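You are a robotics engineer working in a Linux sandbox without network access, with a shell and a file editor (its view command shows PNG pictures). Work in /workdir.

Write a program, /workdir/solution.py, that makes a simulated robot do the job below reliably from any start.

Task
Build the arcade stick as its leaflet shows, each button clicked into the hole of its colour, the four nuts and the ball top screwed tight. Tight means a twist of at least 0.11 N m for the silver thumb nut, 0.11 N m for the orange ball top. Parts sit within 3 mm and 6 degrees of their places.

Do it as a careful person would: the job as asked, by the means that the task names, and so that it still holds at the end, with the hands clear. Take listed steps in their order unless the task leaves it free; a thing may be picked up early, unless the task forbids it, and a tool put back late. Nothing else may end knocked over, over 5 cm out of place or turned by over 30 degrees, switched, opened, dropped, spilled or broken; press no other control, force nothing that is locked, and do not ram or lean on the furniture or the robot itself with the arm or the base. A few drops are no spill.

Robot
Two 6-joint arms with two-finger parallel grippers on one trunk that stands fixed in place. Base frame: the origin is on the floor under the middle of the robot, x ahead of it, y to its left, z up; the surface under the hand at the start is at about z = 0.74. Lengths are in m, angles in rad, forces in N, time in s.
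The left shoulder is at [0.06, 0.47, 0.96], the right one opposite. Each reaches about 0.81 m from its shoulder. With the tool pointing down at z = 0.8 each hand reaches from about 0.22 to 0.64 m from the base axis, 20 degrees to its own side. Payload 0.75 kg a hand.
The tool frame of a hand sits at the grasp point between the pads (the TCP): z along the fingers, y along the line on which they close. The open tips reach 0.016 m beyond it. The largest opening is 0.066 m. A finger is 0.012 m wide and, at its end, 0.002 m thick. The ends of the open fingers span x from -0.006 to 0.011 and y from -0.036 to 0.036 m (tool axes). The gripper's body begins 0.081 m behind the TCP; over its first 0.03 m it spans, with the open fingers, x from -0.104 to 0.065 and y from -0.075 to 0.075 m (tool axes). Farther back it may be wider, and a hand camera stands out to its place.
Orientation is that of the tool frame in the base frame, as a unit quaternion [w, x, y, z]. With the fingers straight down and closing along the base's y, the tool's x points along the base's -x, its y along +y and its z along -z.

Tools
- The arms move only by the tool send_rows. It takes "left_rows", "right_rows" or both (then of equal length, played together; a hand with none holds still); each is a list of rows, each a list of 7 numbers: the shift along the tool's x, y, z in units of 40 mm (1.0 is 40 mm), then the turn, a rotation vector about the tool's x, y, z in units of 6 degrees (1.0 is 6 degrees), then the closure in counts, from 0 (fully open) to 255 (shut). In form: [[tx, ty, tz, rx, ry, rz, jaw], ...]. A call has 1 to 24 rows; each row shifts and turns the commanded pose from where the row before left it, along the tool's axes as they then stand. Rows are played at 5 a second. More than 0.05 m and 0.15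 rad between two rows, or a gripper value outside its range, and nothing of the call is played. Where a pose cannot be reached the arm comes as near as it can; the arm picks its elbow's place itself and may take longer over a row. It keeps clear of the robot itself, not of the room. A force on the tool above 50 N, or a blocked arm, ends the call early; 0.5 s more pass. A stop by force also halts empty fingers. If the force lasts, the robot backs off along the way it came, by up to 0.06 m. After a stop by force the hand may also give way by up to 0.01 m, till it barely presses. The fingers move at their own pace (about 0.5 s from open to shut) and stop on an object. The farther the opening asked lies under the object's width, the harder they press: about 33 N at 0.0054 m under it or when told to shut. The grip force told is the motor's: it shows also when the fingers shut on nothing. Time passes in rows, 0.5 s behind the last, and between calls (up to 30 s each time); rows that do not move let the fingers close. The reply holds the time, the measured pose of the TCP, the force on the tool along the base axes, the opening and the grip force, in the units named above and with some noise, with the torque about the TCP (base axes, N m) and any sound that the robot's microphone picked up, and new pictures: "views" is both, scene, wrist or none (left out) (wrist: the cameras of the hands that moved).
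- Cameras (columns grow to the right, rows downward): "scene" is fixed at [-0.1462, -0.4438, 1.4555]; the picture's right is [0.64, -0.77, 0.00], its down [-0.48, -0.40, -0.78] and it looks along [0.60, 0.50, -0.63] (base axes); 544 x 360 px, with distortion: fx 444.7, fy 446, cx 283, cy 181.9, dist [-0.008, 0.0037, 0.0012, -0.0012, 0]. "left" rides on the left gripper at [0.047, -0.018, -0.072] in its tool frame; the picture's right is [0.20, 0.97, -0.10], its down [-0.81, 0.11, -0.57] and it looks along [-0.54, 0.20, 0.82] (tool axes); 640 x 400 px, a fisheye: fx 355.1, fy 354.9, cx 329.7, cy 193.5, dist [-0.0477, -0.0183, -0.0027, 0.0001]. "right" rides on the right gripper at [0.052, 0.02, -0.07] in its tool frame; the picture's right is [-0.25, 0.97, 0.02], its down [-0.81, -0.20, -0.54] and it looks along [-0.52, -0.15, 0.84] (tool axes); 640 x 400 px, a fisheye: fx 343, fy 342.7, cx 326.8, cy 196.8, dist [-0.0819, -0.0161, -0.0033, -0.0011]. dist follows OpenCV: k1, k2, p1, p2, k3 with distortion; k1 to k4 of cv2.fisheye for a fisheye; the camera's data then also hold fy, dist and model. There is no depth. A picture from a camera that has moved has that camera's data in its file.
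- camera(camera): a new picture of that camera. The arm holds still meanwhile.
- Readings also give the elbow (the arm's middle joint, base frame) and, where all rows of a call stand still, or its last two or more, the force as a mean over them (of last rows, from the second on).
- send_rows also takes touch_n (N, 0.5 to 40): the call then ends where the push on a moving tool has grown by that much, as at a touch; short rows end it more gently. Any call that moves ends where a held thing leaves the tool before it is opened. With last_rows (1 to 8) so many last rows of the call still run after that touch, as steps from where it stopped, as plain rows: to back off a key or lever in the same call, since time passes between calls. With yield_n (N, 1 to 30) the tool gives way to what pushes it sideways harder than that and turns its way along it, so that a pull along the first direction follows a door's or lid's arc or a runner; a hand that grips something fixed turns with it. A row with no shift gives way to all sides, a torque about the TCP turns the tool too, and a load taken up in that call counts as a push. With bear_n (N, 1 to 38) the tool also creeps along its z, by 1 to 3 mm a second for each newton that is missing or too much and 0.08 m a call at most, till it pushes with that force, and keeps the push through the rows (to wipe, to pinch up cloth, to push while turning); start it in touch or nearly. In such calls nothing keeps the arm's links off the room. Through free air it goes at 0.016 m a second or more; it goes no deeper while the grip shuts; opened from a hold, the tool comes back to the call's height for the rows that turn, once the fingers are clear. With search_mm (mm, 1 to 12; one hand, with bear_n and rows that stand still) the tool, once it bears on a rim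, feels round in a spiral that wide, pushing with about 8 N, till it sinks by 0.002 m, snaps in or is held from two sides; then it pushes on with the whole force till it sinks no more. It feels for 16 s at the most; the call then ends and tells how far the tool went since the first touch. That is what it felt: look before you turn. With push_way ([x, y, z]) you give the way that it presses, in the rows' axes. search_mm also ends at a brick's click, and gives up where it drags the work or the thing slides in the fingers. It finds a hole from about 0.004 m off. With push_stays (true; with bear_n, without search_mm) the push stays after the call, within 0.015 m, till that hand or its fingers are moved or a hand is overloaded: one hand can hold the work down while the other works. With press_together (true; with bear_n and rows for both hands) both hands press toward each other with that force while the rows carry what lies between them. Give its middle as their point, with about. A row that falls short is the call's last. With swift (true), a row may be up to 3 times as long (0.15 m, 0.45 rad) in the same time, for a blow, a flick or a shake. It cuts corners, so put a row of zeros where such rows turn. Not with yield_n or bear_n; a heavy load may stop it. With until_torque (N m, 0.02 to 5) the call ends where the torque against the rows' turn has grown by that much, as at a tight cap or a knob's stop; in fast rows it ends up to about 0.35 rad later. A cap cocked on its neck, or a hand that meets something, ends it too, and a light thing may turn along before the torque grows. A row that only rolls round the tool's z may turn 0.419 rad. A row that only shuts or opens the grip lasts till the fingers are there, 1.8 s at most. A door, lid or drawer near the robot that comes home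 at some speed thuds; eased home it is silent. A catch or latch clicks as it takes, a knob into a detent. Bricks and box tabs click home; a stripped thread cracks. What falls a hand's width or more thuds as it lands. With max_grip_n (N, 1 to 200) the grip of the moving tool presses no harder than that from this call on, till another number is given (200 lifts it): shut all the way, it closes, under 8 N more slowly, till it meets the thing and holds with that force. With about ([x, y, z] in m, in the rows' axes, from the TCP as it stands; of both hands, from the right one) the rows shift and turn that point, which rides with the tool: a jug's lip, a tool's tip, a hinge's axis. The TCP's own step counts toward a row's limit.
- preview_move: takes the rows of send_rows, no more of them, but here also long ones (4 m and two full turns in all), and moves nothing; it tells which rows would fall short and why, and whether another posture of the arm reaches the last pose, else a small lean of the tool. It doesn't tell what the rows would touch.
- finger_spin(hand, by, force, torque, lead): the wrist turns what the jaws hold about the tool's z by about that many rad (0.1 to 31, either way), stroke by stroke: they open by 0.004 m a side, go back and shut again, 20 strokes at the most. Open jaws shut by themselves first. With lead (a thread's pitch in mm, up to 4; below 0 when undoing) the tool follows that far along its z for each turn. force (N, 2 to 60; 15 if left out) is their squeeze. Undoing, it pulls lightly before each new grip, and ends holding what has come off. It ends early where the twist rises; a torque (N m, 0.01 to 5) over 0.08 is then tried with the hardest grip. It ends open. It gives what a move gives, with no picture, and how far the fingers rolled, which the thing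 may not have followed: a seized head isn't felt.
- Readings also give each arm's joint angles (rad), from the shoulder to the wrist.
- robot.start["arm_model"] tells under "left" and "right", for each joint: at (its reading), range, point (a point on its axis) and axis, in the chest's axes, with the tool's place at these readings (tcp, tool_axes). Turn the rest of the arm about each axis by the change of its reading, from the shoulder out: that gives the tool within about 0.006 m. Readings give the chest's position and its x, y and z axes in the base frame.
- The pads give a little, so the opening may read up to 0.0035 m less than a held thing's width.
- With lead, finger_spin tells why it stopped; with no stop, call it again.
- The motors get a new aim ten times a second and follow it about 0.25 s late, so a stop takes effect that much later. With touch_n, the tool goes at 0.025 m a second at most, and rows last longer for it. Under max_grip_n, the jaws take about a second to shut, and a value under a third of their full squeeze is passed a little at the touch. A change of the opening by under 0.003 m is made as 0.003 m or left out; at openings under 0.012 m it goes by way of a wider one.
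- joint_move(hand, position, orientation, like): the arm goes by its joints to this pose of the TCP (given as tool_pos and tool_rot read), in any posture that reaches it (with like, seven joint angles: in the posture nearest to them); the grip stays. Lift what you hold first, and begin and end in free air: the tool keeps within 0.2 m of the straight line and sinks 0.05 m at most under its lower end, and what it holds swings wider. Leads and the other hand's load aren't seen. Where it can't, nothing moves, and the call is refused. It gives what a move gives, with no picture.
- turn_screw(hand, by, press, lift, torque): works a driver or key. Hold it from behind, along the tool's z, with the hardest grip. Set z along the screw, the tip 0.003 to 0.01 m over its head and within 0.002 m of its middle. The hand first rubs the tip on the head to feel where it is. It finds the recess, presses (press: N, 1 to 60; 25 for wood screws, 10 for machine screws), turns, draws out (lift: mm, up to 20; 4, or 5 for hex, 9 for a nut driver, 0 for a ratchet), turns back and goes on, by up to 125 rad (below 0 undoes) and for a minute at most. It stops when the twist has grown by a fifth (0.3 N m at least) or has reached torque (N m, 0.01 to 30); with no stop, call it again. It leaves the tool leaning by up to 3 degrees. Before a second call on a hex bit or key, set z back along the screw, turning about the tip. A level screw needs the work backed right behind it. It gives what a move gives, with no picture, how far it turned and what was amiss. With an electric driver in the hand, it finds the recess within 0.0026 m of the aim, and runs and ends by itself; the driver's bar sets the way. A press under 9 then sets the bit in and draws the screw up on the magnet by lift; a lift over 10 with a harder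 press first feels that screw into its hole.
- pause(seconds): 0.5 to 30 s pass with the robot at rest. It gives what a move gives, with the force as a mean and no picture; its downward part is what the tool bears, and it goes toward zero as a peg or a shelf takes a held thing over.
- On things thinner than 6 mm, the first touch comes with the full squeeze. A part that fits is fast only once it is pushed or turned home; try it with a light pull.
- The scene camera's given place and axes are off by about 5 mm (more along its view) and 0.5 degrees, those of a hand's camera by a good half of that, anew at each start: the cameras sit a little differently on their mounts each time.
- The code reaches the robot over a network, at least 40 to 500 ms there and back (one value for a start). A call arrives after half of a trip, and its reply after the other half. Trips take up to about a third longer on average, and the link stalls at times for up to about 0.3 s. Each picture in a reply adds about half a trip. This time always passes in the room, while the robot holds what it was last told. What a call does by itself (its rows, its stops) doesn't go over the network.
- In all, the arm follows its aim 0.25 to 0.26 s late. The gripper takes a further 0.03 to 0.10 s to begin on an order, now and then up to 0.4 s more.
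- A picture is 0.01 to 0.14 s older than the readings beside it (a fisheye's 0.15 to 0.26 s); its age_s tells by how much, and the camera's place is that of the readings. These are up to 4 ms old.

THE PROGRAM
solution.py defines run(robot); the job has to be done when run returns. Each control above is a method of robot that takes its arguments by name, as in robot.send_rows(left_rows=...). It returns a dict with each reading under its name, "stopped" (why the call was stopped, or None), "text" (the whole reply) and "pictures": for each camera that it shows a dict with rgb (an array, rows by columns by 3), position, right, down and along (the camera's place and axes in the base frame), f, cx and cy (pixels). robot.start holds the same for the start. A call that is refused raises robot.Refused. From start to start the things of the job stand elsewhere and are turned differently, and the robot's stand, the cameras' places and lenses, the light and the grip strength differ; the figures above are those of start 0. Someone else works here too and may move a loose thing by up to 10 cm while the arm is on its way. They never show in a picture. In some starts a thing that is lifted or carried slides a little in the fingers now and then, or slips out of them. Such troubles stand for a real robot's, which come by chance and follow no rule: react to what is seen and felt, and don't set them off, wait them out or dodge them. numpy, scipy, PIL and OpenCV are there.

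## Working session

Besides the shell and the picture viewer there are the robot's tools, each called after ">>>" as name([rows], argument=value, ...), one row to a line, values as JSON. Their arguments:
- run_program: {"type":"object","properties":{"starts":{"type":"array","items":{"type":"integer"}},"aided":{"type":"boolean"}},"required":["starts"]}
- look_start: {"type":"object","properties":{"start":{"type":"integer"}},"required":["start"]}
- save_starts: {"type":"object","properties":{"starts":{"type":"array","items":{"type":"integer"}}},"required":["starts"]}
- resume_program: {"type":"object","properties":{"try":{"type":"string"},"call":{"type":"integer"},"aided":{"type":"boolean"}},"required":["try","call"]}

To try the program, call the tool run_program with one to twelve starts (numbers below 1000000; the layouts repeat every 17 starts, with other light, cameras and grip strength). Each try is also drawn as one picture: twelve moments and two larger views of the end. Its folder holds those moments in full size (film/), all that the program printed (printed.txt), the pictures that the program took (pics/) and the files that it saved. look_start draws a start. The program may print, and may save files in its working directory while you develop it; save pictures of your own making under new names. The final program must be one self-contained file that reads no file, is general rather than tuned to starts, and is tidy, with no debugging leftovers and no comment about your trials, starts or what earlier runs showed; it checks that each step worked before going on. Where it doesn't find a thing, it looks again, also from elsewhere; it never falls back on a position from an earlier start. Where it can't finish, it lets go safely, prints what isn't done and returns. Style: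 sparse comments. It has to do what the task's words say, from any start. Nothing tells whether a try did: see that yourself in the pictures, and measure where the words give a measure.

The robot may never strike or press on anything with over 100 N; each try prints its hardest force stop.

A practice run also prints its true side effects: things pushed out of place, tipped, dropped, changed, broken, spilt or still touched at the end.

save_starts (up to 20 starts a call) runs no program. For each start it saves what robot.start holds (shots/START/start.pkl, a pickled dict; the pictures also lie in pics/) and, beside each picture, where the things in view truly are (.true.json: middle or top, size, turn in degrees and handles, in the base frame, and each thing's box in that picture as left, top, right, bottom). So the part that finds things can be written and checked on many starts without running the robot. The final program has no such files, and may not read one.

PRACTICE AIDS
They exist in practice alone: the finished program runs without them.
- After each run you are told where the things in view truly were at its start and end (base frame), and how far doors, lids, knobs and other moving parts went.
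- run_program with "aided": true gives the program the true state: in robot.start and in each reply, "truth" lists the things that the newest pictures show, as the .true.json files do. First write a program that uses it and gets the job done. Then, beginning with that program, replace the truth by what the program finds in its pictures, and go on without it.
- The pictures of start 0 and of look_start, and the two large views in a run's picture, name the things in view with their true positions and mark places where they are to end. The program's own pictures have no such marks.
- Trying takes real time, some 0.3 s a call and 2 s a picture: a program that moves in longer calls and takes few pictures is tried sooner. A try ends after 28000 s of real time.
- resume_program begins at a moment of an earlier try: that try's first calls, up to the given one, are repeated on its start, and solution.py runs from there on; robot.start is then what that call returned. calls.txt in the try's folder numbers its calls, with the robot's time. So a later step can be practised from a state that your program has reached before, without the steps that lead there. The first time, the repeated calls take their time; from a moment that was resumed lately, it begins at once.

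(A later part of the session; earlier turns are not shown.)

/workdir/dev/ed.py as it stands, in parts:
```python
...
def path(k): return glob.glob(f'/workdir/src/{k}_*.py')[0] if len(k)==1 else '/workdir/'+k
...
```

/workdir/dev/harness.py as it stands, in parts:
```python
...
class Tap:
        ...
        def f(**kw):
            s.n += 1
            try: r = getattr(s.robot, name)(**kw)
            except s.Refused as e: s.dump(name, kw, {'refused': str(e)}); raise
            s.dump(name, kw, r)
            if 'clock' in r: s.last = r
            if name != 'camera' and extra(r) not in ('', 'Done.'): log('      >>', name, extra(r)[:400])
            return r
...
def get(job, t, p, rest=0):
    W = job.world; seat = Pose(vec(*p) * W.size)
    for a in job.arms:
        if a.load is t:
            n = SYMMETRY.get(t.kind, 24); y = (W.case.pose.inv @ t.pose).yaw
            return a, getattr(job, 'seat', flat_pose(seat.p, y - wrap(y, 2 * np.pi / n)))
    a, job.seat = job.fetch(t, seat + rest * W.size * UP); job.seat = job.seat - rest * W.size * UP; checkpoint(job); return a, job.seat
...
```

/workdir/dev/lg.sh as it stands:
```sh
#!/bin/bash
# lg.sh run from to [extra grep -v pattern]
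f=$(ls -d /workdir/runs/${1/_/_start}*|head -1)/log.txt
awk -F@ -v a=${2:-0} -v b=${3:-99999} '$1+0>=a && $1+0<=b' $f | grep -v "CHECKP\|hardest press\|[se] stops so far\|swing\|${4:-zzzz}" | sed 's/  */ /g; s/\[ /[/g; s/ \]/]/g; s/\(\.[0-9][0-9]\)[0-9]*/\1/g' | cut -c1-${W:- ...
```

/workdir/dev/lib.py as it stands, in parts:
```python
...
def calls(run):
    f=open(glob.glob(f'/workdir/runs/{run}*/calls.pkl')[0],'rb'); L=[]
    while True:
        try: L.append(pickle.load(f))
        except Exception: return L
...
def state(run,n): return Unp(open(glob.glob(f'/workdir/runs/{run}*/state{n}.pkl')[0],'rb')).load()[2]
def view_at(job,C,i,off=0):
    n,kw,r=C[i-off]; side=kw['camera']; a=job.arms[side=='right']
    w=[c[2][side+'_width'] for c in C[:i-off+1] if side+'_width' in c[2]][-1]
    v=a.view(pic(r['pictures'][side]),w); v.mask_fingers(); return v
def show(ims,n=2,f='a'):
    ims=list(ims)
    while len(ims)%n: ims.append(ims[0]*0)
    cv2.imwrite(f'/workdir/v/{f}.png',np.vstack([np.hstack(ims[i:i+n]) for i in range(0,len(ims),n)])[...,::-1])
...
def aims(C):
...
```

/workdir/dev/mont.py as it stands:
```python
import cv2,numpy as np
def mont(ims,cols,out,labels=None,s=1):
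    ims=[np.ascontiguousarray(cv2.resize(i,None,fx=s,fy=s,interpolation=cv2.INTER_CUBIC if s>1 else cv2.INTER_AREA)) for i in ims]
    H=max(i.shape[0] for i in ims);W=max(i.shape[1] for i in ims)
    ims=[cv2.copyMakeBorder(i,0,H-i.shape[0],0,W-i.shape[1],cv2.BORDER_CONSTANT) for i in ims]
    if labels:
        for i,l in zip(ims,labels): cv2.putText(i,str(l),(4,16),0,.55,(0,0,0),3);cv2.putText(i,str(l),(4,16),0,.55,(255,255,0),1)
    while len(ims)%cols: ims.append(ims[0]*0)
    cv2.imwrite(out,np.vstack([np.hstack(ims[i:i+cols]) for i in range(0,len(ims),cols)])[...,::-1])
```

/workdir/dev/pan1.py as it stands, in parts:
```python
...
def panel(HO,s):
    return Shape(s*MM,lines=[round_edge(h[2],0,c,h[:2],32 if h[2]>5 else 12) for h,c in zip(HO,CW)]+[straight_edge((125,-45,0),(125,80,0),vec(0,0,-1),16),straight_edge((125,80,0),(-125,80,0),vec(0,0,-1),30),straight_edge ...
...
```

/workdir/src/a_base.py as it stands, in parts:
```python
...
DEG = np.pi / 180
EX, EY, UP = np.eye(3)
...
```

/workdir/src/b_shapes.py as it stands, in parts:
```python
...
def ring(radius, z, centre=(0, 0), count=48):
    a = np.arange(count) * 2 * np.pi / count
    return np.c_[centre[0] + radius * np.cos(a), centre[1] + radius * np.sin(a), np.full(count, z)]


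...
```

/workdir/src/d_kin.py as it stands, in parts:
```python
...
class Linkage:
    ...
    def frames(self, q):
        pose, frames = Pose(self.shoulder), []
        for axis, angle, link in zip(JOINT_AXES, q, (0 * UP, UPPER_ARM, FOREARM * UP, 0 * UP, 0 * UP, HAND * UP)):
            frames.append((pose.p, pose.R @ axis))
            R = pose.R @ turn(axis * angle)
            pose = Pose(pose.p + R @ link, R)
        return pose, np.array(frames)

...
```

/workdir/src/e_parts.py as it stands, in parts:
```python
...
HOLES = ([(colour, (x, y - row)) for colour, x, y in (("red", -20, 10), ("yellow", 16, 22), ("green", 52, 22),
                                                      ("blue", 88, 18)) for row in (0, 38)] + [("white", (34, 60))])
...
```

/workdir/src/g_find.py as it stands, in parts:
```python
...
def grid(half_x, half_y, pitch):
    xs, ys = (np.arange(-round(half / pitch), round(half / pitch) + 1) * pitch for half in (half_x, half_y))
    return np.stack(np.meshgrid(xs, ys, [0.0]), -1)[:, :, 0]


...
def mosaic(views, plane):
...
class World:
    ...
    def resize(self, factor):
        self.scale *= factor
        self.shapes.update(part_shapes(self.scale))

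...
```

```bash
cd /workdir && cat dev/lib.py dev/n.py dev/plan0.py; ls /tmp/b*.pkl; ls runs/036_start128 | head -30
```

```text
import glob,pickle,os,sys,time
DEBUG=True
_d=os.path.dirname(os.path.abspath(__file__))
for _f in sorted(glob.glob(_d+'/../src/[a-y]_*.py')): exec(compile(open(_f).read(),_f,'exec'))
from mont import mont
np.set_printoptions(precision=2,suppress=True,linewidth=200)
def q2R(q): return Rotation.from_quat([q[1],q[2],q[3],q[0]]).as_matrix()
def told(p): return Pose(p['position'],Rotation.from_matrix(np.array([p['right'],p['down'],p['along']]).T).as_matrix())
def draw(v,items,s=2,crop=None):
    im=cv2.resize(v.rgb.clip(0,255).astype(np.uint8),None,fx=s,fy=s,interpolation=cv2.INTER_CUBIC)
    cs,_=cv2.findContours(cv2.resize(v.free,None,fx=s,fy=s,interpolation=0),cv2.RETR_LIST,cv2.CHAIN_APPROX_SIMPLE); cv2.drawContours(im,cs,-1,(120,120,255),1)
    for sh,pose in items:
        X=sh if isinstance(sh,np.ndarray) else sh.edges(pose.inv(v.pose.p))[0]
        for u in (v.project(pose(X))+.5)*s-.5: cv2.circle(im,tuple((u*16).astype(int).tolist()),16,(255,0,255),-1,cv2.LINE_AA,4)
    if crop is not None:
        c=(v.project(crop[0])*s).astype(int); h=int(crop[1]*s); im=cv2.getRectSubPix(im,(2*h,2*h),(float(c[0]),float(c[1])))
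    return im
def survey(run,tags=None):
    S,L=pickle.load(open(glob.glob(f'/workdir/runs/{run}/log.pkl')[0],'rb')); V=[]; A={}
    for h in('right','left'):
        a=A[h]=Linkage(S,h); vs=[]
        for l in L:
            if l['h']==h and l['r']['pictures'] and l['r'][h+'_width']>.06: v=a.view(l['r']['pictures'][h],l['r'][h+'_width']); v.tag=l['tag']; vs.append(v)
        a.find_mount(vs)
        for v in vs: a.settle(v); v.mask_fingers()
        V+=vs
    return S,A,V
def calls(run):
    f=open(glob.glob(f'/workdir/runs/{run}*/calls.pkl')[0],'rb'); L=[]
    while True:
        try: L.append(pickle.load(f))
        except Exception: return L
def pic(p): return dict(p,rgb=cv2.imdecode(p['rgb'],1))
def note(tag,view,thing,fit,*more): print(tag,thing.kind,f'{fit.support:.2f}/{fit.share:.2f}',(fit.pose(thing.shape.middle)-thing.middle)/MM,(turn_of(fit.pose.R@thing.pose.R.T)/DEG).round(1),*more)
log=print
class Unp(pickle.Unpickler):
    def persistent_load(s,n): return globals()[n]
def state(run,n): return Unp(open(glob.glob(f'/workdir/runs/{run}*/state{n}.pkl')[0],'rb')).load()[2]
def view_at(job,C,i,off=0):
    n,kw,r=C[i-off]; side=kw['camera']; a=job.arms[side=='right']
    w=[c[2][side+'_width'] for c in C[:i-off+1] if side+'_width' in c[2]][-1]
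    v=a.view(pic(r['pictures'][side]),w); v.mask_fingers(); return v
def show(ims,n=2,f='a'):
    ims=list(ims)
    while len(ims)%n: ims.append(ims[0]*0)
    cv2.imwrite(f'/workdir/v/{f}.png',np.vstack([np.hstack(ims[i:i+n]) for i in range(0,len(ims),n)])[...,::-1])
def notes(run):
    f=open(glob.glob(f'/workdir/runs/{run}*/notes.pkl')[0],'rb'); L={}
    while True:
        try: x=pickle.load(f); L[x[0]]=x
        except Exception: return L
def noted(job,C,N,off=0):
    k,i,tag,kind,p0,p1,vp,free=N; v=view_at(job,C,i,off); v.free=np.unpackbits(free).reshape(v.free.shape); return v,kind,Pose(*p0),Pose(*p1)
def aims(C):
    "per call: side, aim, q, wrench"
    A={s:Arm(type('R',(),dict(start=dict(C[0][2],pictures={k:pic(p) for k,p in C[0][2]['pictures'].items()}))),s) for s in('left','right')}; P={}; out={}
    for i,(n,kw,r) in enumerate(C):
        if n=='joint_move': s=kw['hand']; P[s]=Pose(kw['position'],q2R(kw['orientation']))
        elif n=='send_rows':
            s='left' if 'left_rows' in kw else 'right'
            for row in kw[s+'_rows']: P[s]=P[s]@Pose(np.array(row[:3])*.04,turn(np.array(row[3:6])*6*DEG))
        else: continue
        if 'refused' in r: continue
        a=A[s]; out[i]=(a,a.inverse(P[s]),a.inverse(a.told_tool(r)),np.r_[r[s+'_force'],r[s+'_moment']])
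    return out
import sys,glob,cv2,numpy as np
ims=[]
for a in sys.argv[1:]:
    if '_' in a: d=glob.glob('/workdir/runs/'+a.replace('_','_start')+'*')[0]; continue
    ims.append(cv2.imread(f'{d}/n{int(a):03d}.jpg'))
n=1 if len(ims)==1 else 2 if len(ims)<=4 else 3; f={1:.8,2:.5,3:.4}[n]
ims=[cv2.resize(i,None,fx=f,fy=f,interpolation=3) for i in ims]
while len(ims)%n: ims.append(ims[0]*0)
cv2.imwrite('/workdir/v/a.png',np.vstack([np.hstack(ims[i:i+n]) for i in range(0,len(ims),n)]))
from lib import *
for n in sys.argv[1:]:
    S,A,V,W=pickle.load(open(f'/tmp/b{n}.pkl','rb')); arms=list(A.values()); t0=time.time(); out=[]
    W.resize(1); W.misses=[]
    top=RIM+PLATE
    steps=[('board',(*PINS,PIN_BED),0),('lever',(*SEAT,FLOOR),0),('panel',(0,0,RIM),0)]+[('nut',(*s,top),4.5) for s in STUDS[::-1]]+[(c,(*p,top-20.3),12) for c,p in HOLES]+[('sleeve',(*SEAT,FLOOR+COLLAR_TOP),20),('washer',(*SEAT,top),8),('ball',(*SEAT,FLOOR+SHOULDER),5)]
    for k,p,rest in steps:
        seat=Pose(vec(*p)*W.size); goal=W.case.pose@seat; t=[t for t in W.of_kind(k) if t.seat is None][0]; s=k[:3]+('_' if t.pose.tilt>.5 else ':')
        for i in range(3):
            l=plan_leg(W,arms,t,goal+rest*W.size*UP)
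            if not np.isfinite(l.cost): s+='XXXXXXXX'; break
            s+=f'{l.arm.side[0]}{l.grip.lean/DEG:.0f}({l.cost:.0f})'; t.pose=l.end
            if l.final: break
        t.pose=goal; t.seat=seat
        if k in SCREWED:
            try: a,g,y,sw=plan_strokes(W,arms,t); s+=f'[{a.side[0]}{g.lean/DEG:.0f} {sw:.1f}]'
            except Trouble: s+='[XX]'
        if 'X' in s or '_' in s or k in('board','lever','panel') or l.cost>4.5 or k in SCREWED and sw<2: out.append(s)
    print(int(n)%17,' '.join(out),round(time.time()-t0),flush=True)
/tmp/b102.pkl
/tmp/b103.pkl
/tmp/b104.pkl
/tmp/b105.pkl
/tmp/b106.pkl
/tmp/b107.pkl
/tmp/b108.pkl
/tmp/b109.pkl
/tmp/b110.pkl
/tmp/b111.pkl
/tmp/b112.pkl
/tmp/b113.pkl
/tmp/b114.pkl
/tmp/b115.pkl
/tmp/b117.pkl
/tmp/b118.pkl
calls.pkl
calls.txt
film
film.png
log.txt
n001.jpg
n002.jpg
n003.jpg
n004.jpg
n005.jpg
n006.jpg
n007.jpg
n008.jpg
n009.jpg
n010.jpg
n011.jpg
n012.jpg
n013.jpg
n014.jpg
n015.jpg
n016.jpg
n017.jpg
n018.jpg
n019.jpg
n020.jpg
n021.jpg
n022.jpg
n023.jpg
n024.jpg
n025.jpg
```

```bash
cd /workdir/dev && export OMP_NUM_THREADS=1 && cat > /tmp/a.py <<'E'
import sys; sys.path.insert(0,'/workdir/dev')
from lib import *
C=calls('036_start128')
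for i in range(489,499):
    n,kw,r=C[i]
    print(i,n,[ (k,len(v)) for k,v in kw.items() if 'rows' in k], {k:r[k] for k in r if k in('right_tool_pos','right_elbow','right_joint angles','right_force','left_tool_pos')})
print(C[496][2]['text'])
J=state('036_start128',490); a=J.arms[1]
A=aims(C)
for i in range(492,498):
    if i in A:
        q=A[i][2]; t,f=a.frames(q+a.offsets); print(i,q,'elbow',f[2,0]*1000,'wrist',f[3,0]*1000,'tool',t.p*1000)
print(J.world.backdrop.p, J.world.backdrop.yaw/DEG, J.world.level)
E
python3 /tmp/a.py; cat ../runs/036_start128/calls.txt | sed -n 495,498p | cut -c1-300; ls ../runs/036_start128/film
```

```text
489 send_rows [('left_rows', 11)] {'left_tool_pos': [0.5745, 0.067, 0.817], 'right_tool_pos': [0.3458, -0.4729, 0.9765], 'right_force': [5.1, 1.1, 1.3], 'right_joint angles': [0.014, -0.222, 0.0, 2.096, -0.037, 1.23, 0.012], 'right_elbow': [0.052, -0.4702, 1.2658]}
490 send_rows [('left_rows', 6)] {'left_tool_pos': [0.5741, 0.0691, 0.8343], 'right_tool_pos': [0.3458, -0.4729, 0.9765], 'right_force': [5.0, 0.6, 1.5], 'right_joint angles': [0.014, -0.222, 0.0, 2.096, -0.037, 1.23, 0.012], 'right_elbow': [0.052, -0.4702, 1.2658]}
491 send_rows [('left_rows', 20)] {'left_tool_pos': [0.3478, 0.4733, 0.9781], 'right_tool_pos': [0.3458, -0.4728, 0.9765], 'right_force': [4.7, 0.0, 0.8], 'right_joint angles': [0.014, -0.222, 0.0, 2.096, -0.037, 1.23, 0.012], 'right_elbow': [0.052, -0.4702, 1.2658]}
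492 send_rows [('right_rows', 24)] {'left_tool_pos': [0.3478, 0.4735, 0.9782], 'right_tool_pos': [0.4233, -0.0305, 0.8107], 'right_force': [-1.6, -1.0, 1.5], 'right_joint angles': [0.869, 0.922, 0.0, 0.934, 0.031, 1.251, 1.864], 'right_elbow': [0.2371, -0.2602, 1.0941]}
493 camera [] {}
494 send_rows [('right_rows', 24)] {'left_tool_pos': [0.3478, 0.4735, 0.9781], 'right_tool_pos': [0.3917, -0.061, 0.9692], 'right_force': [1.5, 2.2, 1.2], 'right_joint angles': [1.164, 1.012, 0.0, 0.504, -0.908, 2.009, 0.721], 'right_elbow': [0.173, -0.207, 1.0689]}
495 send_rows [('right_rows', 24)] {'left_tool_pos': [0.3478, 0.4735, 0.9781], 'right_tool_pos': [0.4, -0.0721, 0.9551], 'right_force': [2.6, 5.8, -1.8], 'right_joint angles': [1.143, 1.23, 0.0, 0.988, -2.087, 2.159, -0.864], 'right_elbow': [0.1863, -0.1948, 1.004]}
496 send_rows [('right_rows', 24)] {'left_tool_pos': [0.3478, 0.4736, 0.9782], 'right_tool_pos': [0.4392, -0.1441, 0.907], 'right_force': [4.0, 5.8, -3.8], 'right_joint angles': [1.002, 1.203, 0.0, 1.319, -2.093, 2.159, -1.674], 'right_elbow': [0.222, -0.2161, 1.0129]}
497 send_rows [('right_rows', 5)] {'left_tool_pos': [0.3478, 0.4736, 0.9782], 'right_tool_pos': [0.4388, -0.1458, 0.9325], 'right_force': [4.3, 6.8, -6.8], 'right_joint angles': [1.002, 1.119, 0.0, 1.391, -2.101, 2.147, -1.7], 'right_elbow': [0.219, -0.221, 1.037]}
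498 send_rows [('right_rows', 2)] {'left_tool_pos': [0.3478, 0.4736, 0.9782], 'right_tool_pos': [0.4393, -0.1481, 0.9699], 'right_force': [4.1, 6.7, -7.4], 'right_joint angles': [1.004, 1.014, 0.0, 1.45, -2.101, 2.126, -1.745], 'right_elbow': [0.214, -0.229, 1.0678]}
clock: 971.2
left_tool_pos: [0.3478, 0.4736, 0.9782]
left_tool_rot: [0.027, 0.028, 0.999, 0.025]
left_force: [2.9, -0.8, 0.8]
left_moment: [0.07, 0.06, 0.01]
left_width: 0.0043
left_finger_force: 0.0
left_joint angles: [0.023, -0.229, 0.0, 2.098, -0.054, 1.218, -0.017]
left_elbow: [0.0499, 0.4699, 1.2662]
right_tool_pos: [0.4392, -0.1441, 0.907]
right_tool_rot: [0.609, 0.386, 0.068, 0.689]
right_force: [4.0, 5.8, -3.8]
right_moment: [-0.04, -0.01, 0.02]
right_width: 0.0461
right_finger_force: 0.0
right_joint angles: [1.002, 1.203, 0.0, 1.319, -2.093, 2.159, -1.674]
right_elbow: [0.222, -0.2161, 1.0129]
right joints allow a turn about the tool's z of: [4.712, -1.396]
the right forearm leant on something, up to 47 N
chest position: [0.0001, 0.0002, 0.9599]
chest axes: [[1.0, 0.0001, 0.0], [-0.0001, 1.0, -0.0001], [0.0, 0.0001, 1.0]]
hardest press of base, trunk or arm so far: 46 N
stops so far: 1
stopped in row 17 (right hand): the arm was blocked; the commanded pose is now the measured one
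492 [0.87 0.92 0.93 0.03 1.25 1.86] elbow [ 239.95 -262.85 1095.49] wrist [ 428.49  -45.79 1009.83] tool [419.83 -35.36 810.28]
494 [ 1.16  1.01  0.51 -0.91  2.01  0.72] elbow [ 176.64 -209.58 1070.59] wrist [ 299.1    63.94 1084.42] tool [390.65 -67.25 964.4 ]
495 [ 1.14  1.23  0.99 -2.09  2.16 -0.86] elbow [ 189.26 -196.31 1005.34] wrist [290.81  18.78 822.51] tool [403.94 -83.73 951.71]
496 [ 1.    1.2   1.32 -2.09  2.16 -1.67] elbow [ 225.69 -218.46 1014.28] wrist [320.51 -74.46 768.77] tool [ 440.54 -157.03  905.8 ]
497 [ 1.    1.12  1.39 -2.1   2.15 -1.7 ] elbow [ 222.79 -222.98 1038.39] wrist [319.09 -76.81 794.74] tool [ 440.13 -158.88  931.18]
[ 0.69 -0.16  0.74] -12.974105834960925 0.741998544828439
495 967.2 s send_rows
496 971.2 s send_rows
497 972.9 s send_rows
498 974.4 s send_rows
00_0s.png
01_42s.png
02_107s.png
03_156s.png
04_256s.png
05_354s.png
06_546s.png
07_752s.png
08_931s.png
09_1099s.png
10_1352s.png
11_1557s.png
```

```bash
cd /workdir; W=140 dev/lg.sh 036_116 0 330 | head -120
```

```text
45@79 survey 20 0.95 [array([-0.07, -0.08, 0.08, -0.42, -0.3 , -0.35]), array([0.35, -0.03, -0.08, -1.54, 0.75, -1.98])]
45@79 LEG board right 0 False [480.27 -223.43 746.47] [316. -127. 738.1] 5.00
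47@98 #1 refind board 0.81/0.80 [-0.61 -0.23 -0.42] [0.1 -0. -0.] 0.81
52@106 gripped board 27.6 28.59 [-1.05 0.06 -0.54]
54@107 #2 hold board 0.76/0.81 [0.34 0.11 0.85] [-0. -0. -0.3] 0.75 0.77
56@112 #3 hold board 0.78/0.81 [-0.03 -0.1 0.17] [-0. -0.1 -0.] 0.78 0.79
56@112 bare 1.0 0.87
60@120 LEG board left 24 True [315.76 -127.41 738.1] [483.82 61.85 747.63] 2.00
65@133 #4 refind board 0.83/1.00 [0.15 0.34 1.11] [-0.4 0. 0.6] 0.83
70@140 gripped board 27.6 28.59 [0.07 0.57 -0.05]
72@142 #5 hold board 0.81/0.81 [0.68 -0.38 0.14] [-0. -0. 0.1] 0.80 0.80
74@147 #6 hold board 0.85/0.81 [-0.03 -0.04 -0.04] [0.1 -0. -0.] 0.85 0.84
74@147 #7 work case 0.76/0.31 [0.48 -0.21 0.06] [-0. 0. 0.]
76@151 at [-0.34 -0.33 4.02]
77@152 at [0.07 0.74 -1.63]
78@157 at [0.13 0.67 -2.44]
79@159 at [-0.09 -0.02 -8.51]
82@163 #8 work case 0.77/0.29 [0.75 -4.72 -2.29] [0.1 0. 0.]
82@163 #9 inspect board 0.41/0.99 [-1.75 0.32 -1.54] [-0.5 -0.1 -0.2]
82@163 LEG lever right 16 False [568.32 -137.06 738.64] [367. 56. 738.1] 3.43
86@176 #10 refind lever 0.75/0.91 [0.43 -0.09 -0.5] [0. -0.3 -0.1] 0.74
92@185 gripped lever 7.7 8.57 [1.78 0.6 2.19]
94@186 #11 hold lever 0.73/0.78 [-0.09 -0.14 0.56] [0. -0.1 0.4] 0.73 0.76
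96@190 #12 hold lever 0.60/0.77 [-2.25 -4.39 0.16] [-0. 1. 0.6] 0.49 0.60
96@190 bare 1.0 1.0
100@200 LEG lever left 0 True [370.08 68.92 738.1] [510.73 156.63 740.72] 0.18
103@210 #13 refind lever 0.10/1.00 [-1.37 2.65 -0.39] [-0. 0.1 -3.9] 0.09
103@210 SETBACK the lever is not where it was
149@293 review case 0.78 0.70 [-1.01 4.84 2.07]
149@293 review panel 0.91 0.86 [-0.09 -0.05 -0.09]
149@293 fallen? lever 0.16 [1.49 -4.48 0.45]
149@293 looked around [('lever', [364.0, 70.0, 738.0], 0)] 20
149@293 LEG lever left 0 True [364.42 70.61 738.03] [509.77 161.46 742.7] 0.34
151@307 #14 refind lever 0.91/1.00 [0.23 0.41 -0.84] [-0.1 0. -0.1] 0.91
157@316 gripped lever 7.7 8.57 [0.07 -0.63 -0.03]
159@318 #15 hold lever 0.79/0.74 [0.55 0.68 0.19] [0. 0. -0.3] 0.78 0.78
161@321 #16 hold lever 0.81/0.74 [-0.25 0.09 0.4] [-0. -0. 0.2] 0.81 0.81
161@321 #17 work case 0.84/0.31 [-0.48 0.1 0.74] [0. 0. 0.1]
163@325 at [0.57 -0.26 4.7]
164@326 at [-0.39 0.57 -0.51]
165@332 at [-0.05 0.86 -2.01]
166@333 at [4.1 -0.43 -4.24]
167@334 at [-0.59 0.03 5.21]
168@336 at [-0.89 0.93 -2.]
168@336 at [-0.89 0.93 -2.]
169@337 at [2.05 0.18 -4.22]
172@340 #18 hold lever 0.72/0.76 [-2.3 0.62 0.24] [0. 0. -1.2] 0.71 0.72
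172@340 #19 work case 0.84/0.32 [0.22 -0.07 0.06] [0. 0. 0.]
175@345 at [-0.02 -0.5 4.58]
176@347 at [-0.32 0.78 -2.72]
176@347 at [-0.32 0.78 -2.72]
177@348 at [1.57 -0.33 -5.43]
180@352 at [-1.73 0.54 1.8]
181@353 at [-0.06 0.52 1.17]
182@359 at [0.01 1.03 -3.62]
183@360 at [1.72 0.34 -4.54]
186@363 #20 hold lever 0.82/0.82 [-0.37 0.26 0.7] [2.1 9.3 -1.6] 0.69 0.81
186@363 #21 work case 0.85/0.29 [-0.31 0.16 0.05] [-0. 0. -0.]
189@369 at [-2.01 -0.5 2.66]
190@370 at [0.58 -0.42 -0.83]
191@376 at [0.54 0.85 -3.44]
192@377 at [0.44 0.1 -10.13]
195@381 #22 work case 0.85/0.33 [0.45 0.21 -0.6] [-0.1 -0. -0.1]
195@381 #23 inspect lever 0.73/1.00 [0.1 0. -0.45] [0.2 0.1 0.1]
195@381 LEG panel left 0 True [523.47 344.95 751.5] [492.53 95.44 781.07] 1.0
197@385 #24 refind panel 0.93/0.63 [0.34 0.1 0.22] [-0. -0. 0.] 0.93
201@392 gripped panel 31.5 31.55 [1.79 0.5 0.23]
203@394 #25 hold panel 0.77/0.51 [-1.36 1.65 0.07] [-0. -0.4 -1.5] 0.77 0.77
205@399 #26 hold panel 0.84/0.51 [0.02 0.02 -0.02] [0. 0. 0.] 0.83 0.83
208@404 at [-0.7 0.74 -0.48]
209@405 at [-0.66 0.7 -2.57]
209@405 at [-0.66 0.7 -2.57]
210@407 at [-0.61 -0.06 -12.56]
213@411 #27 inspect panel 0.89/0.58 [-0.58 -0.19 0.4] [0.1 0. 0.1]
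213@411 LEG red right 0 False [540.19 -232. 739.1] [358. -10. 738.1] 3.79
216@422 #28 refind red 0.89/1.00 [-0.03 -0.25 0.12] [-0.1 0. 0.1] 0.89
219@428 gripped red 29.9 31.45 [-0.71 2.35 0.95]
221@429 #29 hold red 0.77/0.77 [-0.03 -0.54 0.3] [-0. -0. -0.] 0.76 0.78
223@434 #30 hold red 0.77/0.77 [-0.13 0.12 0.24] [-0. 0. -0.1] 0.77 0.81
223@434 bare 0.99 0.80
227@441 LEG red left 8 True [358.95 -9.05 738.1] [505.92 111.34 776.42] 0.78
230@450 #31 refind red 0.77/1.00 [-0.33 0.69 0.6] [-0.2 0.1 -10.9] 0.76
233@456 gripped red 29.9 31.45 [1.06 0.86 1.56]
235@457 #32 hold red 0.75/0.77 [0.09 0.49 0.3] [0. -0. 0.2] 0.75 0.79
236@460 DROP red [414.65 37.75 843.34]
238@463 SETBACK dropped
284@545 review panel 0.87 0.80 [0.03 0.02 0.09]
284@545 looked around [('red', [209.0, -250.0, 731.0], 1), ('red', [441.0, 126.0, 798.0], 84)] 20
284@545 LEG red left -56 True [441.42 126.04 798.14] [505.95 111.36 776.52] 5.15
287@560 #33 refind red 0.67/1.00 [-0.52 -0.15 -0.24] [-2.9 0.8 -1.] 0.66
298@602 SETBACK the fingers did not get down to the red button
299@605 LEG red left 52 True [441.1 125.73 797.19] [505.95 111.36 776.52] 6.74
302@612 #34 refind red 0.24/1.00 [-8.28 3.43 0.61] [10.8 -3.2 3.9] 0.23
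302@612 SETBACK the red button is not where it was
```

```bash
cd /workdir && W=140 dev/lg.sh 036_128 97 165 | head -60; W=140 dev/lg.sh 034_119 45 140 | grep -A22 "LEG lever" | head -40;  W=140 dev/lg.sh 034_121 45 160 | grep -A16 "LEG lever" | head -40
```

```text
97@196 #10 work case 0.76/0.29 [0.16 0.6 0.24] [0. 0. -0.1]
97@196 #11 inspect board 0.76/1.00 [-0.39 0.2 0.4] [-0.1 0. -0.1]
97@196 LEG lever right 16 False [556.22 -75.75 741.36] [430. 41. 742.] 4.24
101@210 #12 refind lever 0.86/0.97 [1.86 -1.17 -0.2] [0. -0.1 0.3] 0.86
107@220 gripped lever 7.9 8.62 [1.14 0.7 1.16]
109@221 #13 hold lever 0.72/0.78 [0.62 -1.33 1.63] [1.3 -0.5 0.] 0.59 0.71
111@224 #14 hold lever 0.78/0.78 [0.07 -0.04 -0.03] [0. 0.1 -0.1] 0.78 0.78
111@224 bare 1.0 0.87
115@233 LEG lever left 8 True [431.43 39.88 742.] [572.45 159.86 747.22] 0.54
118@242 #15 refind lever 0.83/0.97 [-0.01 1.15 -0.7] [0. 0.2 -0.5] 0.82
124@251 gripped lever 7.9 8.62 [1.86 -0.63 2.63]
126@253 #16 hold lever 0.66/0.79 [-3.45 0.88 1.06] [-0.8 -1.9 -0.3] 0.57 0.65
128@256 #17 hold lever 0.75/0.77 [-0.1 0.14 0.25] [0. 0. 0.2] 0.75 0.74
128@256 #18 work case 0.90/0.15 [2.24 0.63 -0.01] [0. -0. 0.1]
131@262 at [-0.43 0.57 4.77]
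132@264 at [1.62 -1.06 1.13]
133@269 at [-1.65 0.19 -1.38]
134@270 at [3.07 -0.79 -1.41]
137@274 at [-1.16 0.69 -0.85]
138@276 at [-0.06 0.97 -0.6]
139@281 at [0.11 -1.75 3.22]
142@284 #19 hold lever 0.82/0.72 [3.9 -1.36 0.1] [-1.8 -5.5 -0.7] 0.61 0.81
142@284 #20 work case 0.84/0.18 [-3.13 0.81 -0.03] [-0. -0. 0.1]
145@290 at [0.44 0.47 0.85]
146@293 at [2.13 -1.5 9.26]
147@298 at [-5.74 0.65 -0.24]
150@302 at [-0.88 0.86 2.73]
151@304 at [1.36 -0.97 6.69]
152@309 at [-4.92 0.3 -0.64]
155@312 #21 hold lever 0.75/0.72 [-0.35 0.22 0.83] [-0. 0. -0.1] 0.74 0.76
155@312 #22 work case 0.77/0.52 [-0.08 -0.27 0.09] [0. 0.1 -0.]
158@319 at [1.4 -2.02 7.36]
159@320 at [2.05 -0.31 -3.04]
159@320 at [2.05 -0.31 -3.04]
160@322 at [0.32 -0.08 -9.45]
163@326 #23 work case 0.87/0.25 [-0.28 0.18 -0.13] [0. -0.1 -0.1]
163@326 #24 inspect lever 0.75/1.00 [0.4 -0.38 0.24] [0. 0.1 -0.2]
163@326 LEG panel left 16 True [585.66 346.11 756.2] [555.67 93.94 785.52] 1.57
165@331 #25 refind panel 0.89/0.73 [-0.38 0.3 0.37] [0.1 0.1 0.1] 0.89
64@121 LEG lever right 46 False [643.84 -28.3 749.8] [349. -49. 750.08] 7.93
67@131 #7 refind lever 0.81/0.89 [0.09 0.26 -0.5] [-0.2 -0.2 0.1] 0.81
70@136 gripped lever 7.7 8.91 [-0.86 0.16 -0.6]
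72@138 #8 hold lever 0.65/0.93 [-2.12 -2.49 2.45] [0.4 1.2 1.1] 0.47 0.65
76@148 LEG lever left 8 True [348.19 -49.18 750.08] [522.58 150.62 754.87] 0.40
79@158 #9 refind lever 0.83/1.00 [3.87 -1.86 -1.97] [0.1 0.2 -1.3] 0.82
84@166 gripped lever 7.9 8.91 [0.58 -1.58 1.09]
86@167 #10 hold lever 0.76/0.79 [0.9 -0.02 -0.1] [0.1 -0. -0.1] 0.75 0.76
88@171 #11 hold lever 0.74/0.79 [-0.22 0.07 0.38] [0. -0. 0.3] 0.74 0.76
88@171 #12 work case 0.83/0.17 [1.18 -0.43 0.01] [0. 0. -0.1]
91@176 at [0.06 -0.31 4.08]
92@177 at [0.29 -0.94 -1.23]
93@182 at [0.23 0.65 -5.]
94@184 at [0.97 0.14 -10.31]
97@187 #13 work case 0.94/0.32 [-0.14 0.1 0.12] [0. 0. 0.]
97@187 #14 inspect lever 0.85/1.00 [0.72 -0.31 -0.83] [0.1 -0.5 0.1]
97@187 LEG panel left 8 True [507.72 344.01 764.28] [519.25 79.08 794.68] 1.21
99@193 #15 refind panel 0.84/0.85 [0.25 0.27 0.39] [-0.1 -0.2 0.] 0.83
102@198 gripped panel 15.8 15.76 [0.5 0.16 -0.48]
104@199 #16 hold panel 0.65/0.48 [-0.36 0.25 0.06] [-0. -0.2 -1.] 0.64 0.64
107@206 #17 hold panel 0.76/0.48 [-0.04 0.04 0.03] [-0. -0. -0.] 0.75 0.75
110@212 at [-0.68 0.81 -0.49]
111@213 at [-0.23 -0.12 1.29]
112@218 at [-1.47 0.21 -1.29]
113@220 at [0.16 -0.16 -9.93]
115@222 at [-0.25 0.49 3.5]
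116@224 at [-0.55 -0.08 -0.23]
82@151 LEG lever right 24 False [618.5 -150.34 740.6] [358. -1. 740.15] 4.21
86@162 #9 refind lever 0.79/0.95 [0.31 0.59 -0.43] [-0.1 -0.1 0.3] 0.79
89@166 gripped lever 7.5 8.59 [0.86 -0.38 1.55]
91@168 #10 hold lever 0.82/0.92 [-0.03 0.58 -0.06] [0. -0. 0.] 0.81 0.81
95@177 LEG lever left 0 True [359.47 -0.26 740.15] [461.42 243.32 744.68] 0.26
98@186 #11 refind lever 0.93/1.00 [-0.97 -0.86 -1.02] [0. 0.1 -0.5] 0.92
104@194 gripped lever 7.5 8.59 [0.9 -0.3 1.6]
106@196 #12 hold lever 0.80/0.74 [0.5 0.07 -0.09] [-0. -0. 0.] 0.80 0.83
108@199 #13 hold lever 0.82/0.74 [-0.05 -0.01 -0.02] [0. -0.1 0.] 0.82 0.82
108@199 #14 work case 0.81/0.32 [-0.37 0.23 0.36] [0. 0. 0.1]
110@203 at [-0.38 -0.26 4.45]
111@204 at [-0.61 0.13 -0.45]
112@209 at [-0.06 -0.08 -0.76]
115@213 at [-1.19 1.54 1.47]
116@214 at [0.58 -0.08 -1.26]
117@219 at [0.28 -0.7 -3.06]
118@220 at [0.69 -0.5 -10.37]
121@224 #15 work case 0.92/0.36 [0.23 0. -0.29] [-0.1 0. -0.1]
121@224 #16 inspect lever 0.92/1.00 [0.23 -0.29 -1.14] [-0.1 -0.1 0.3]
121@224 LEG panel left 0 True [430.08 423.87 753.76] [462.93 174.79 782.92] 0.92
123@230 #17 refind panel 0.87/0.82 [0.01 0.13 0.32] [-0.1 -0.2 0.1] 0.87
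```

```bash
cd /workdir && W=150 dev/lg.sh 036_116 302 9999 ' at \|hold \|work \|bare\|gripped\|review' | head -100; cat dev/work.py
```

```text
302@612 #34 refind red 0.24/1.00 [-8.28 3.43 0.61] [10.8 -3.2 3.9] 0.23
302@612 SETBACK the red button is not where it was
349@698 looked around [('red', [472.0, 119.0, 765.0], 0), ('red', [209.0, -250.0, 731.0], 1)] 20
353@711 pressed 12 [3.79 -3.78 16.05] [0.8, -0.2, 38.6] 0
354@713 SETBACK the red button did not click
359@721 pressed 12 [0.91 -1.08 13.88] [-10.7, 9.4, 45.7] 0
360@722 SETBACK the red button is not in its hole
406@805 looked around [('red', [471.0, 120.0, 765.0], 0), ('red', [209.0, -251.0, 730.0], 1)] 20
411@822 LEG yellow right 0 False [373.74 -164.85 738.95] [358. -10. 738.1] 3.87
416@834 #35 refind yellow 0.93/1.00 [-0.09 0.05 0.12] [-0. 0.1 -2.5] 0.93
428@852 LEG yellow left 8 True [357.68 -10.72 738.1] [508.89 74.67 776.29] 1.00
431@862 #38 refind yellow 0.89/1.00 [-0.19 0.85 0.85] [-0.1 0.3 -7.6] 0.89
437@872 DROP yellow [446.63 36.54 845.91]
439@875 SETBACK dropped
485@959 looked around [('yellow', [261.0, -183.0, 739.0], 1), ('yellow', [445.0, 35.0, 785.0], 1)] 20
485@959 LEG yellow left 8 True [445.24 35.96 785.48] [509.78 73.79 776.51] 0.84
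487@971 #40 refind yellow 0.70/1.00 [-0.01 0.08 0.35] [-0. 0.2 -3.1] 0.70
504@997 pressed 12 [0.81 0.57 0.52] [-4.3, 4.8, 16.0] 16
505@998 LEG yellow right 32 True [260.51 -183.31 739.23] [475.02 82.98 776.55] 3.84
509@1012 #44 refind yellow 0.73/1.00 [-0.42 0.36 -0.33] [0. -0.2 -0.2] 0.72
515@1022 DROP yellow [384.95 -33.14 843.61]
517@1025 SETBACK dropped
563@1108 looked around [('yellow', [425.0, -53.0, 752.0], 86)] 20
563@1108 LEG yellow right 40 True [424.54 -52.52 752.34] [473.27 83.35 776.47] 5.63
566@1122 #46 refind yellow 0.70/1.00 [-0.53 0.15 -0.42] [-7.4 0.2 1.2] 0.69
585@1161 pressed 12 [0.94 0.05 1.] [1.3, 0.7, 15.7] 8
586@1163 pressed 24 [-0.02 1.05 1.] [8.8, -7.9, 12.9] 8
587@1166 pressed 32 [0.17 0.44 0.8] [-4.2, 5.7, 29.1] 8
588@1170 pressed 39 [-1.52 2.28 0.7] [8.2, -7.4, 32.0] 8
589@1173 pressed 45 [-0.41 0.91 0.6] [-2.2, 3.3, 41.6] 8
590@1175 SETBACK the yellow button did not click
591@1176 LEG green left 16 True [273.41 -21.41 738.78] [499.73 41. 776.26] 1.43
594@1185 #50 refind green 0.70/1.00 [-0.29 -0.4 0.55] [-0. 0. 1.8] 0.69
601@1196 DROP green [362.76 3.99 846.36]
603@1199 SETBACK dropped
650@1284 looked around [('green', [372.0, -274.0, 732.0], 0), ('green', [363.0, 4.0, 739.0], 1)] 20
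650@1284 LEG green left 16 True [363.11 3.87 738.75] [499.65 41.54 776.37] 1.32
652@1293 #52 refind green 0.76/1.00 [-0.18 0.65 0.67] [0.1 0. 0.9] 0.75
673@1329 pressed 12 [0.55 -0.33 0.39] [3.8, -4.7, 13.9] 16
674@1331 LEG green right -24 True [371.96 -273.65 731.75] [464.99 50.82 776.77] 2.52
677@1340 #56 refind green 0.98/1.00 [-0.02 0.23 0.3] [-0. -0. -3.3] 0.97
683@1353 DROP green [421.32 -100.16 842.5]
685@1356 SETBACK dropped
732@1441 looked around [('green', [380.0, -96.0, 765.0], 178)] 20
732@1441 LEG green right 234 False [380.23 -96.21 764.58] [304.7 -92.93 751.71] 14.62
735@1456 #58 refind green 0.46/1.00 [2.81 -6.01 0.33] [10.2 6.7 3.4] 0.46
746@1474 LEG green right 40 True [305.45 -92.69 751.71] [464.87 51.26 776.45] 4.74
749@1483 #61 refind green 0.72/1.00 [-6.72 -1.34 -0.35] [-4.9 -0.6 -1.2] 0.72
767@1522 pressed 12 [1.94 1.39 0.74] [1.7, -1.0, 16.0] 8
768@1524 pressed 24 [1.85 1.48 0.74] [6.9, -5.8, 23.4] 8
769@1527 pressed 32 [2.64 0.24 0.75] [8.5, -7.8, 33.7] 8
770@1530 pressed 39 [2.02 0.87 0.75] [8.4, -7.7, 29.5] 8
771@1534 pressed 45 [1.77 0.71 0.85] [2.8, -2.5, 33.0] 8
772@1535 SETBACK the green button did not click
773@1537 LEG blue left 16 True [352.08 -74.68 739.11] [487.39 9.63 776.36] 1.45
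775@1540 #65 refind blue 0.82/1.00 [0.24 0.25 0.] [0. 0.2 5.7] 0.82
783@1552 DROP blue [418.66 -31.04 848.72]
785@1554 SETBACK dropped
831@1637 looked around [('blue', [321.0, -36.0, 739.0], 0), ('blue', [404.0, -50.0, 752.0], 85)] 20
831@1637 LEG blue left 16 True [321.3 -36.05 738.98] [487.4 8.88 776.39] 1.49
833@1648 #67 refind blue 0.78/1.00 [0.07 -0.01 0.06] [0.1 0.1 4.2] 0.78
849@1674 pressed 12 [0.53 0.04 0.22] [1.4, -1.5, 13.5] 16
850@1675 LEG blue right 88 False [403.9 -49.62 752.23] [359.83 -97.47 751.71] 7.87
854@1688 #71 refind blue 0.58/1.00 [0.22 -0.11 0.02] [0.9 2. -0.3] 0.57
865@1706 LEG blue right 40 True [358.9 -95.78 751.71] [452.65 18.2 776.98] 4.45
867@1711 #74 refind blue 0.74/1.00 [-0.12 -0.26 -0.29] [-0.9 -3.9 -1.2] 0.74
873@1720 DROP blue [401.05 -76. 846.11]
875@1723 SETBACK dropped
921@1805 looked around [('blue', [385.0, -65.0, 752.0], 82)] 20
921@1805 LEG blue right 46 True [385.12 -65.35 751.75] [452.46 19.38 776.22] 4.50
923@1817 #76 refind blue 0.69/1.00 [0.3 -0.36 -0.56] [-4.3 -1.1 -0.4] 0.69
940@1853 pressed 12 [0.81 0.36 0.14] [-0.4, 0.6, 13.7] 16
941@1854 SETBACK there is no way to bring the red button to its place
941@1854 GIVING UP there is no way to bring the red button to its place
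943@1861 END ['red', 'red', 'yellow', 'green', 'white', 'sleeve', 'washer', 'ball'] 2024
from lib import *
for run in sys.argv[1:]:
    run=run.replace('_','_start'); C=calls(run); N=notes(run); sts=sorted(int(f.split('state')[1][:-4]) for f in glob.glob(f'/workdir/runs/{run}*/state*.pkl'))
    for k,n in N.items():
        if n[2]!='work' or n[3]!='panel' or k>112: continue
        job=state(run,max(s for s in sts if s<n[1])); W=job.world; W.resize(1)
        v,kind,p0,p1=noted(job,C,n); v.mask_fingers(); W.put_work(p0)
        load=Thing(N[k-1][3],Pose(*N[k-1][5]),W.shapes) if N[k-1][2]=='hold' else None
        import lib; lib.note=lambda tag,view,thing,fit:print(k,view.arm.side[0],load and load.kind,f'{fit.support:.2f}/{fit.share:.2f}',fit.pose.p/MM,round(fit.pose.yaw/DEG,2),'old',p1.p/MM,round(p1.yaw/DEG,2),fit.doubt[:3]/MM)
        W.follow_work(v,load)
```

```bash
cd /workdir && grep -n "heard" runs/036_start116/log.txt | cut -c1-120; W=150 dev/lg.sh 036_116 566 590 | head -30;  W=150 dev/lg.sh 036_116 749 768 | head -30; cat > /tmp/a.py <<'E'
import sys; sys.path.insert(0,'/workdir/dev')
from lib import *
C=calls('036_start116')
last=None
for i,(n,kw,r) in enumerate(C):
    for t in r.get('truth',[]):
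        if t['name'] in('as button0','as button1') and t['centre'][2]>.76:
            s=(t['name'],np.round(t['centre'],3).tolist(),t['tilt'],t['yaw'])
            if s!=last and i<450: print(i,s)
            last=s
E
OMP_NUM_THREADS=1 python3 /tmp/a.py | head -30
```

```text
206:504@997       >> send_rows heard: snap | stops so far: 1, the hardest at 58 N
281:583@1158       >> send_rows heard: snap | stops so far: 1, the hardest at 58 N
372:673@1329       >> send_rows heard: snap | stops so far: 1, the hardest at 58 N
464:766@1520       >> send_rows heard: snap | stops so far: 1, the hardest at 58 N
548:849@1674       >> send_rows heard: snap | stops so far: 1, the hardest at 58 N
638:940@1853       >> send_rows heard: snap | stops so far: 1, the hardest at 58 N
566@1122 #46 refind yellow 0.70/1.00 [-0.53 0.15 -0.42] [-7.4 0.2 1.2] 0.69
570@1129 gripped yellow 29.8 31.45 [0.23 0.84 0.44]
572@1131 #47 hold yellow 0.57/0.81 [-0.28 0.09 -0.06] [0. 0. 0.3] 0.57 0.60
575@1138 #48 hold yellow 0.58/0.83 [0.18 -0.05 -0.1] [-0. -0. -0.1] 0.58 0.59
575@1138 #49 work panel 0.82/0.50 [-0.14 -0.08 -0.28] [-0.1 -0.1 0.1]
577@1142 at [-0.39 -0.78 3.61]
578@1144 at [0.63 0.5 -2.07]
578@1144 at [0.63 0.5 -2.07]
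579@1145 at [1.34 0.44 -8.13]
583@1158 >> send_rows heard: snap | stops so far: 1, the hardest at 58 N
585@1161 pressed 12 [0.94 0.05 1.] [1.3, 0.7, 15.7] 8
586@1163 pressed 24 [-0.02 1.05 1.] [8.8, -7.9, 12.9] 8
587@1166 pressed 32 [0.17 0.44 0.8] [-4.2, 5.7, 29.1] 8
588@1170 pressed 39 [-1.52 2.28 0.7] [8.2, -7.4, 32.0] 8
589@1173 pressed 45 [-0.41 0.91 0.6] [-2.2, 3.3, 41.6] 8
590@1175 SETBACK the yellow button did not click
749@1483 #61 refind green 0.72/1.00 [-6.72 -1.34 -0.35] [-4.9 -0.6 -1.2] 0.72
752@1488 gripped green 29.6 31.45 [-0.15 -0.22 -0.09]
754@1490 #62 hold green 0.42/0.83 [-0.2 -0.14 -0.54] [0. 0. 0.2] 0.42 0.42
757@1499 #63 hold green 0.66/0.83 [0.74 0.36 0.09] [0. 0. -0.2] 0.66 0.67
757@1499 #64 work panel 0.76/0.35 [-0.34 -0.32 -0.13] [-0. 0. 0.]
759@1503 at [-0.78 -0.08 3.38]
760@1504 at [0.64 -0.9 -2.7]
760@1504 at [0.64 -0.9 -2.7]
761@1506 at [1.05 -0.69 -10.37]
766@1520 >> send_rows heard: snap | stops so far: 1, the hardest at 58 N
767@1522 pressed 12 [1.94 1.39 0.74] [1.7, -1.0, 16.0] 8
768@1524 pressed 24 [1.85 1.48 0.74] [6.9, -5.8, 23.4] 8
```

```bash
cd /workdir && cat > /tmp/a.py <<'E'
import sys; sys.path.insert(0,'/workdir/dev')
from lib import *
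for run,rs in(('036_start116',(range(579,586),range(761,768))),('036_start128',(range(328,337),))):
  C=calls(run)
  for rr in rs:
    for i in rr:
        n,kw,r=C[i]; s='left' if 'left_rows' in kw else 'right'
        if n!='camera': print(i,n,s,len(kw.get(s+'_rows',[])),r['clock'],r[s+'_tool_pos'],r[s+'_force'],r[s+'_width'],'snap' in r['text'])
        else: print(i,'camera')
    print()
C=calls('036_start116')
print([ (i,[t['name'] for t in r.get('truth',[])]) for i,(n,kw,r) in enumerate(C) if i in (302,330)])
E
OMP_NUM_THREADS=1 python3 /tmp/a.py | cut -c1-400
```

```text
579 send_rows right 4 1145.2 [0.472, 0.0804, 0.8071] [-2.4, -4.3, 3.1] 0.0298 False
580 send_rows right 5 1147.0 [0.472, 0.0801, 0.8322] [0.9, 0.6, -4.7] 0.0387 False
581 send_rows right 22 1152.1 [0.3432, -0.4697, 0.9783] [3.8, -0.2, -0.2] 0.0387 False
582 send_rows left 20 1156.8 [0.4733, 0.0812, 0.8116] [1.2, -1.0, 2.9] 0.0042 False
583 send_rows left 3 1158.1 [0.4799, 0.0855, 0.8095] [3.1, -2.7, 3.5] 0.0042 True
584 send_rows left 3 1159.3 [0.4786, 0.0831, 0.8113] [-4.5, 4.9, 1.5] 0.0042 False
585 send_rows left 5 1161.0 [0.479, 0.0814, 0.8089] [1.3, 0.7, 15.7] 0.0042 False

761 send_rows right 4 1505.7 [0.461, 0.0473, 0.8042] [-0.8, -1.8, 2.9] 0.0296 False
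762 send_rows right 5 1507.3 [0.4603, 0.0452, 0.8296] [0.2, 0.8, -5.5] 0.0387 False
763 send_rows right 21 1512.2 [0.3451, -0.4683, 0.9756] [5.2, 0.6, 0.1] 0.0387 False
764 send_rows left 23 1517.5 [0.4648, 0.0474, 0.8139] [1.4, 0.1, 2.8] 0.0042 False
765 send_rows left 3 1518.8 [0.4687, 0.0507, 0.8105] [0.8, -1.4, 1.8] 0.0042 False
766 send_rows left 3 1520.1 [0.4683, 0.0524, 0.809] [-2.5, 3.6, 1.0] 0.0042 True
767 send_rows left 5 1521.8 [0.4713, 0.0502, 0.8088] [1.7, -1.0, 16.0] 0.0039 False

328 send_rows left 5 631.4 [0.5706, 0.1058, 0.8353] [2.1, -1.2, -3.1] 0.0389 False
329 send_rows left 6 633.3 [0.5752, 0.1033, 0.8298] [-7.4, 5.5, 2.0] 0.0036 False
330 send_rows left 3 634.6 [0.5768, 0.101, 0.8247] [1.0, -1.3, 2.9] 0.0036 False
331 send_rows left 3 635.9 [0.5747, 0.1022, 0.8197] [3.2, -2.2, 2.3] 0.0036 False
332 send_rows left 5 637.6 [0.5758, 0.1024, 0.8175] [-4.1, 2.7, 14.2] 0.0036 False
333 send_rows left 8 639.9 [0.5754, 0.1023, 0.8174] [5.8, -3.3, 19.5] 0.0036 False
334 send_rows left 11 642.8 [0.5755, 0.1023, 0.8162] [10.5, -7.2, 28.3] 0.0036 True
335 send_rows left 5 644.4 [0.5742, 0.1035, 0.8341] [0.7, 0.1, -3.9] 0.0036 False
336 send_rows left 5 646.1 [0.5413, 0.1067, 0.8306] [1.9, -1.3, 2.4] 0.0036 False

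[(302, ['encoder board', 'lever unit', 'control panel', 'shaft sleeve', 'dust washer', 'silver thumb nut', 'silver thumb nut', 'silver thumb nut', 'silver thumb nut', 'red arcade button', 'red arcade button', 'yellow arcade button', 'yellow arcade button', 'green arcade button', 'green arcade button', 'blue arcade button']), (330, ['encoder board', 'lever unit', 'control panel', 'shaft sleeve', 'd
```

```bash
cd /workdir && cat >> dev/lib.py <<'E'
def tour_views(job,C,end):
    "views of the look-around that ended at call end"
    idx=[i for i in range(end-45,end+1) if C[i][0]=='camera'][-20:]
    return [view_at(job,C,i) for i in idx]
def last_state(run,n):
    job=state(run,max(s for s in(int(f.split('state')[1][:-4]) for f in glob.glob(f'/workdir/runs/{run}*/state*.pkl')) if s<=n)); job.world.resize(1); return job
E
cat > /tmp/a.py <<'E'
import sys; sys.path.insert(0,'/workdir/dev')
from lib import *
ims=[]
for run,ends in(('036_start128',(296,702,760)),('036_start116',(284,349,406))):
  C=calls(run)
  for e in ends:
    job=last_state(run,e); W=job.world; V=tour_views(job,C,e)
    m=mosaic(V,W.panel.pose((grid(135,90,.5)+UP*8)*W.size))[::-1]; ims.append(m.clip(0,255).astype(np.uint8))
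    print(run,e,[(c[0],mosaic(V,W.panel.pose(ring(6,9.7,p)[None]*W.size)).mean((0,1)).round().astype(int).tolist()) for c,p in HOLES])
show(ims,3)
E
OMP_NUM_THREADS=1 python3 /tmp/a.py | cut -c1-400
```

```text
036_start128 296 [('r', [44, 38, 44]), ('r', [67, 36, 37]), ('y', [52, 44, 39]), ('y', [89, 58, 52]), ('g', [46, 53, 47]), ('g', [73, 64, 59]), ('b', [44, 50, 72]), ('b', [42, 37, 53]), ('w', [149, 138, 138])]
036_start128 702 [('r', [294, 63, 71]), ('r', [63, 27, 30]), ('y', [323, 252, 54]), ('y', [73, 52, 37]), ('g', [75, 199, 89]), ('g', [85, 72, 62]), ('b', [16, 22, 26]), ('b', [67, 47, 49]), ('w', [141, 130, 132])]
036_start128 760 [('r', [286, 65, 72]), ('r', [50, 25, 27]), ('y', [315, 259, 63]), ('y', [69, 45, 38]), ('g', [73, 198, 89]), ('g', [66, 57, 50]), ('b', [34, 44, 64]), ('b', [43, 39, 55]), ('w', [146, 134, 134])]
036_start116 284 [('r', [38, 33, 31]), ('r', [37, 30, 27]), ('y', [38, 34, 29]), ('y', [72, 48, 35]), ('g', [33, 34, 29]), ('g', [66, 51, 40]), ('b', [33, 33, 34]), ('b', [41, 28, 27]), ('w', [73, 72, 67])]
036_start116 349 [('r', [35, 32, 30]), ('r', [156, 49, 43]), ('y', [37, 34, 29]), ('y', [51, 32, 23]), ('g', [38, 37, 32]), ('g', [64, 51, 42]), ('b', [45, 41, 40]), ('b', [38, 28, 26]), ('w', [69, 69, 64])]
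036_start116 406 [('r', [32, 23, 20]), ('r', [180, 66, 58]), ('y', [58, 53, 39]), ('y', [69, 44, 32]), ('g', [52, 50, 44]), ('g', [59, 45, 36]), ('b', [46, 40, 38]), ('b', [35, 27, 25]), ('w', [91, 92, 87])]
```

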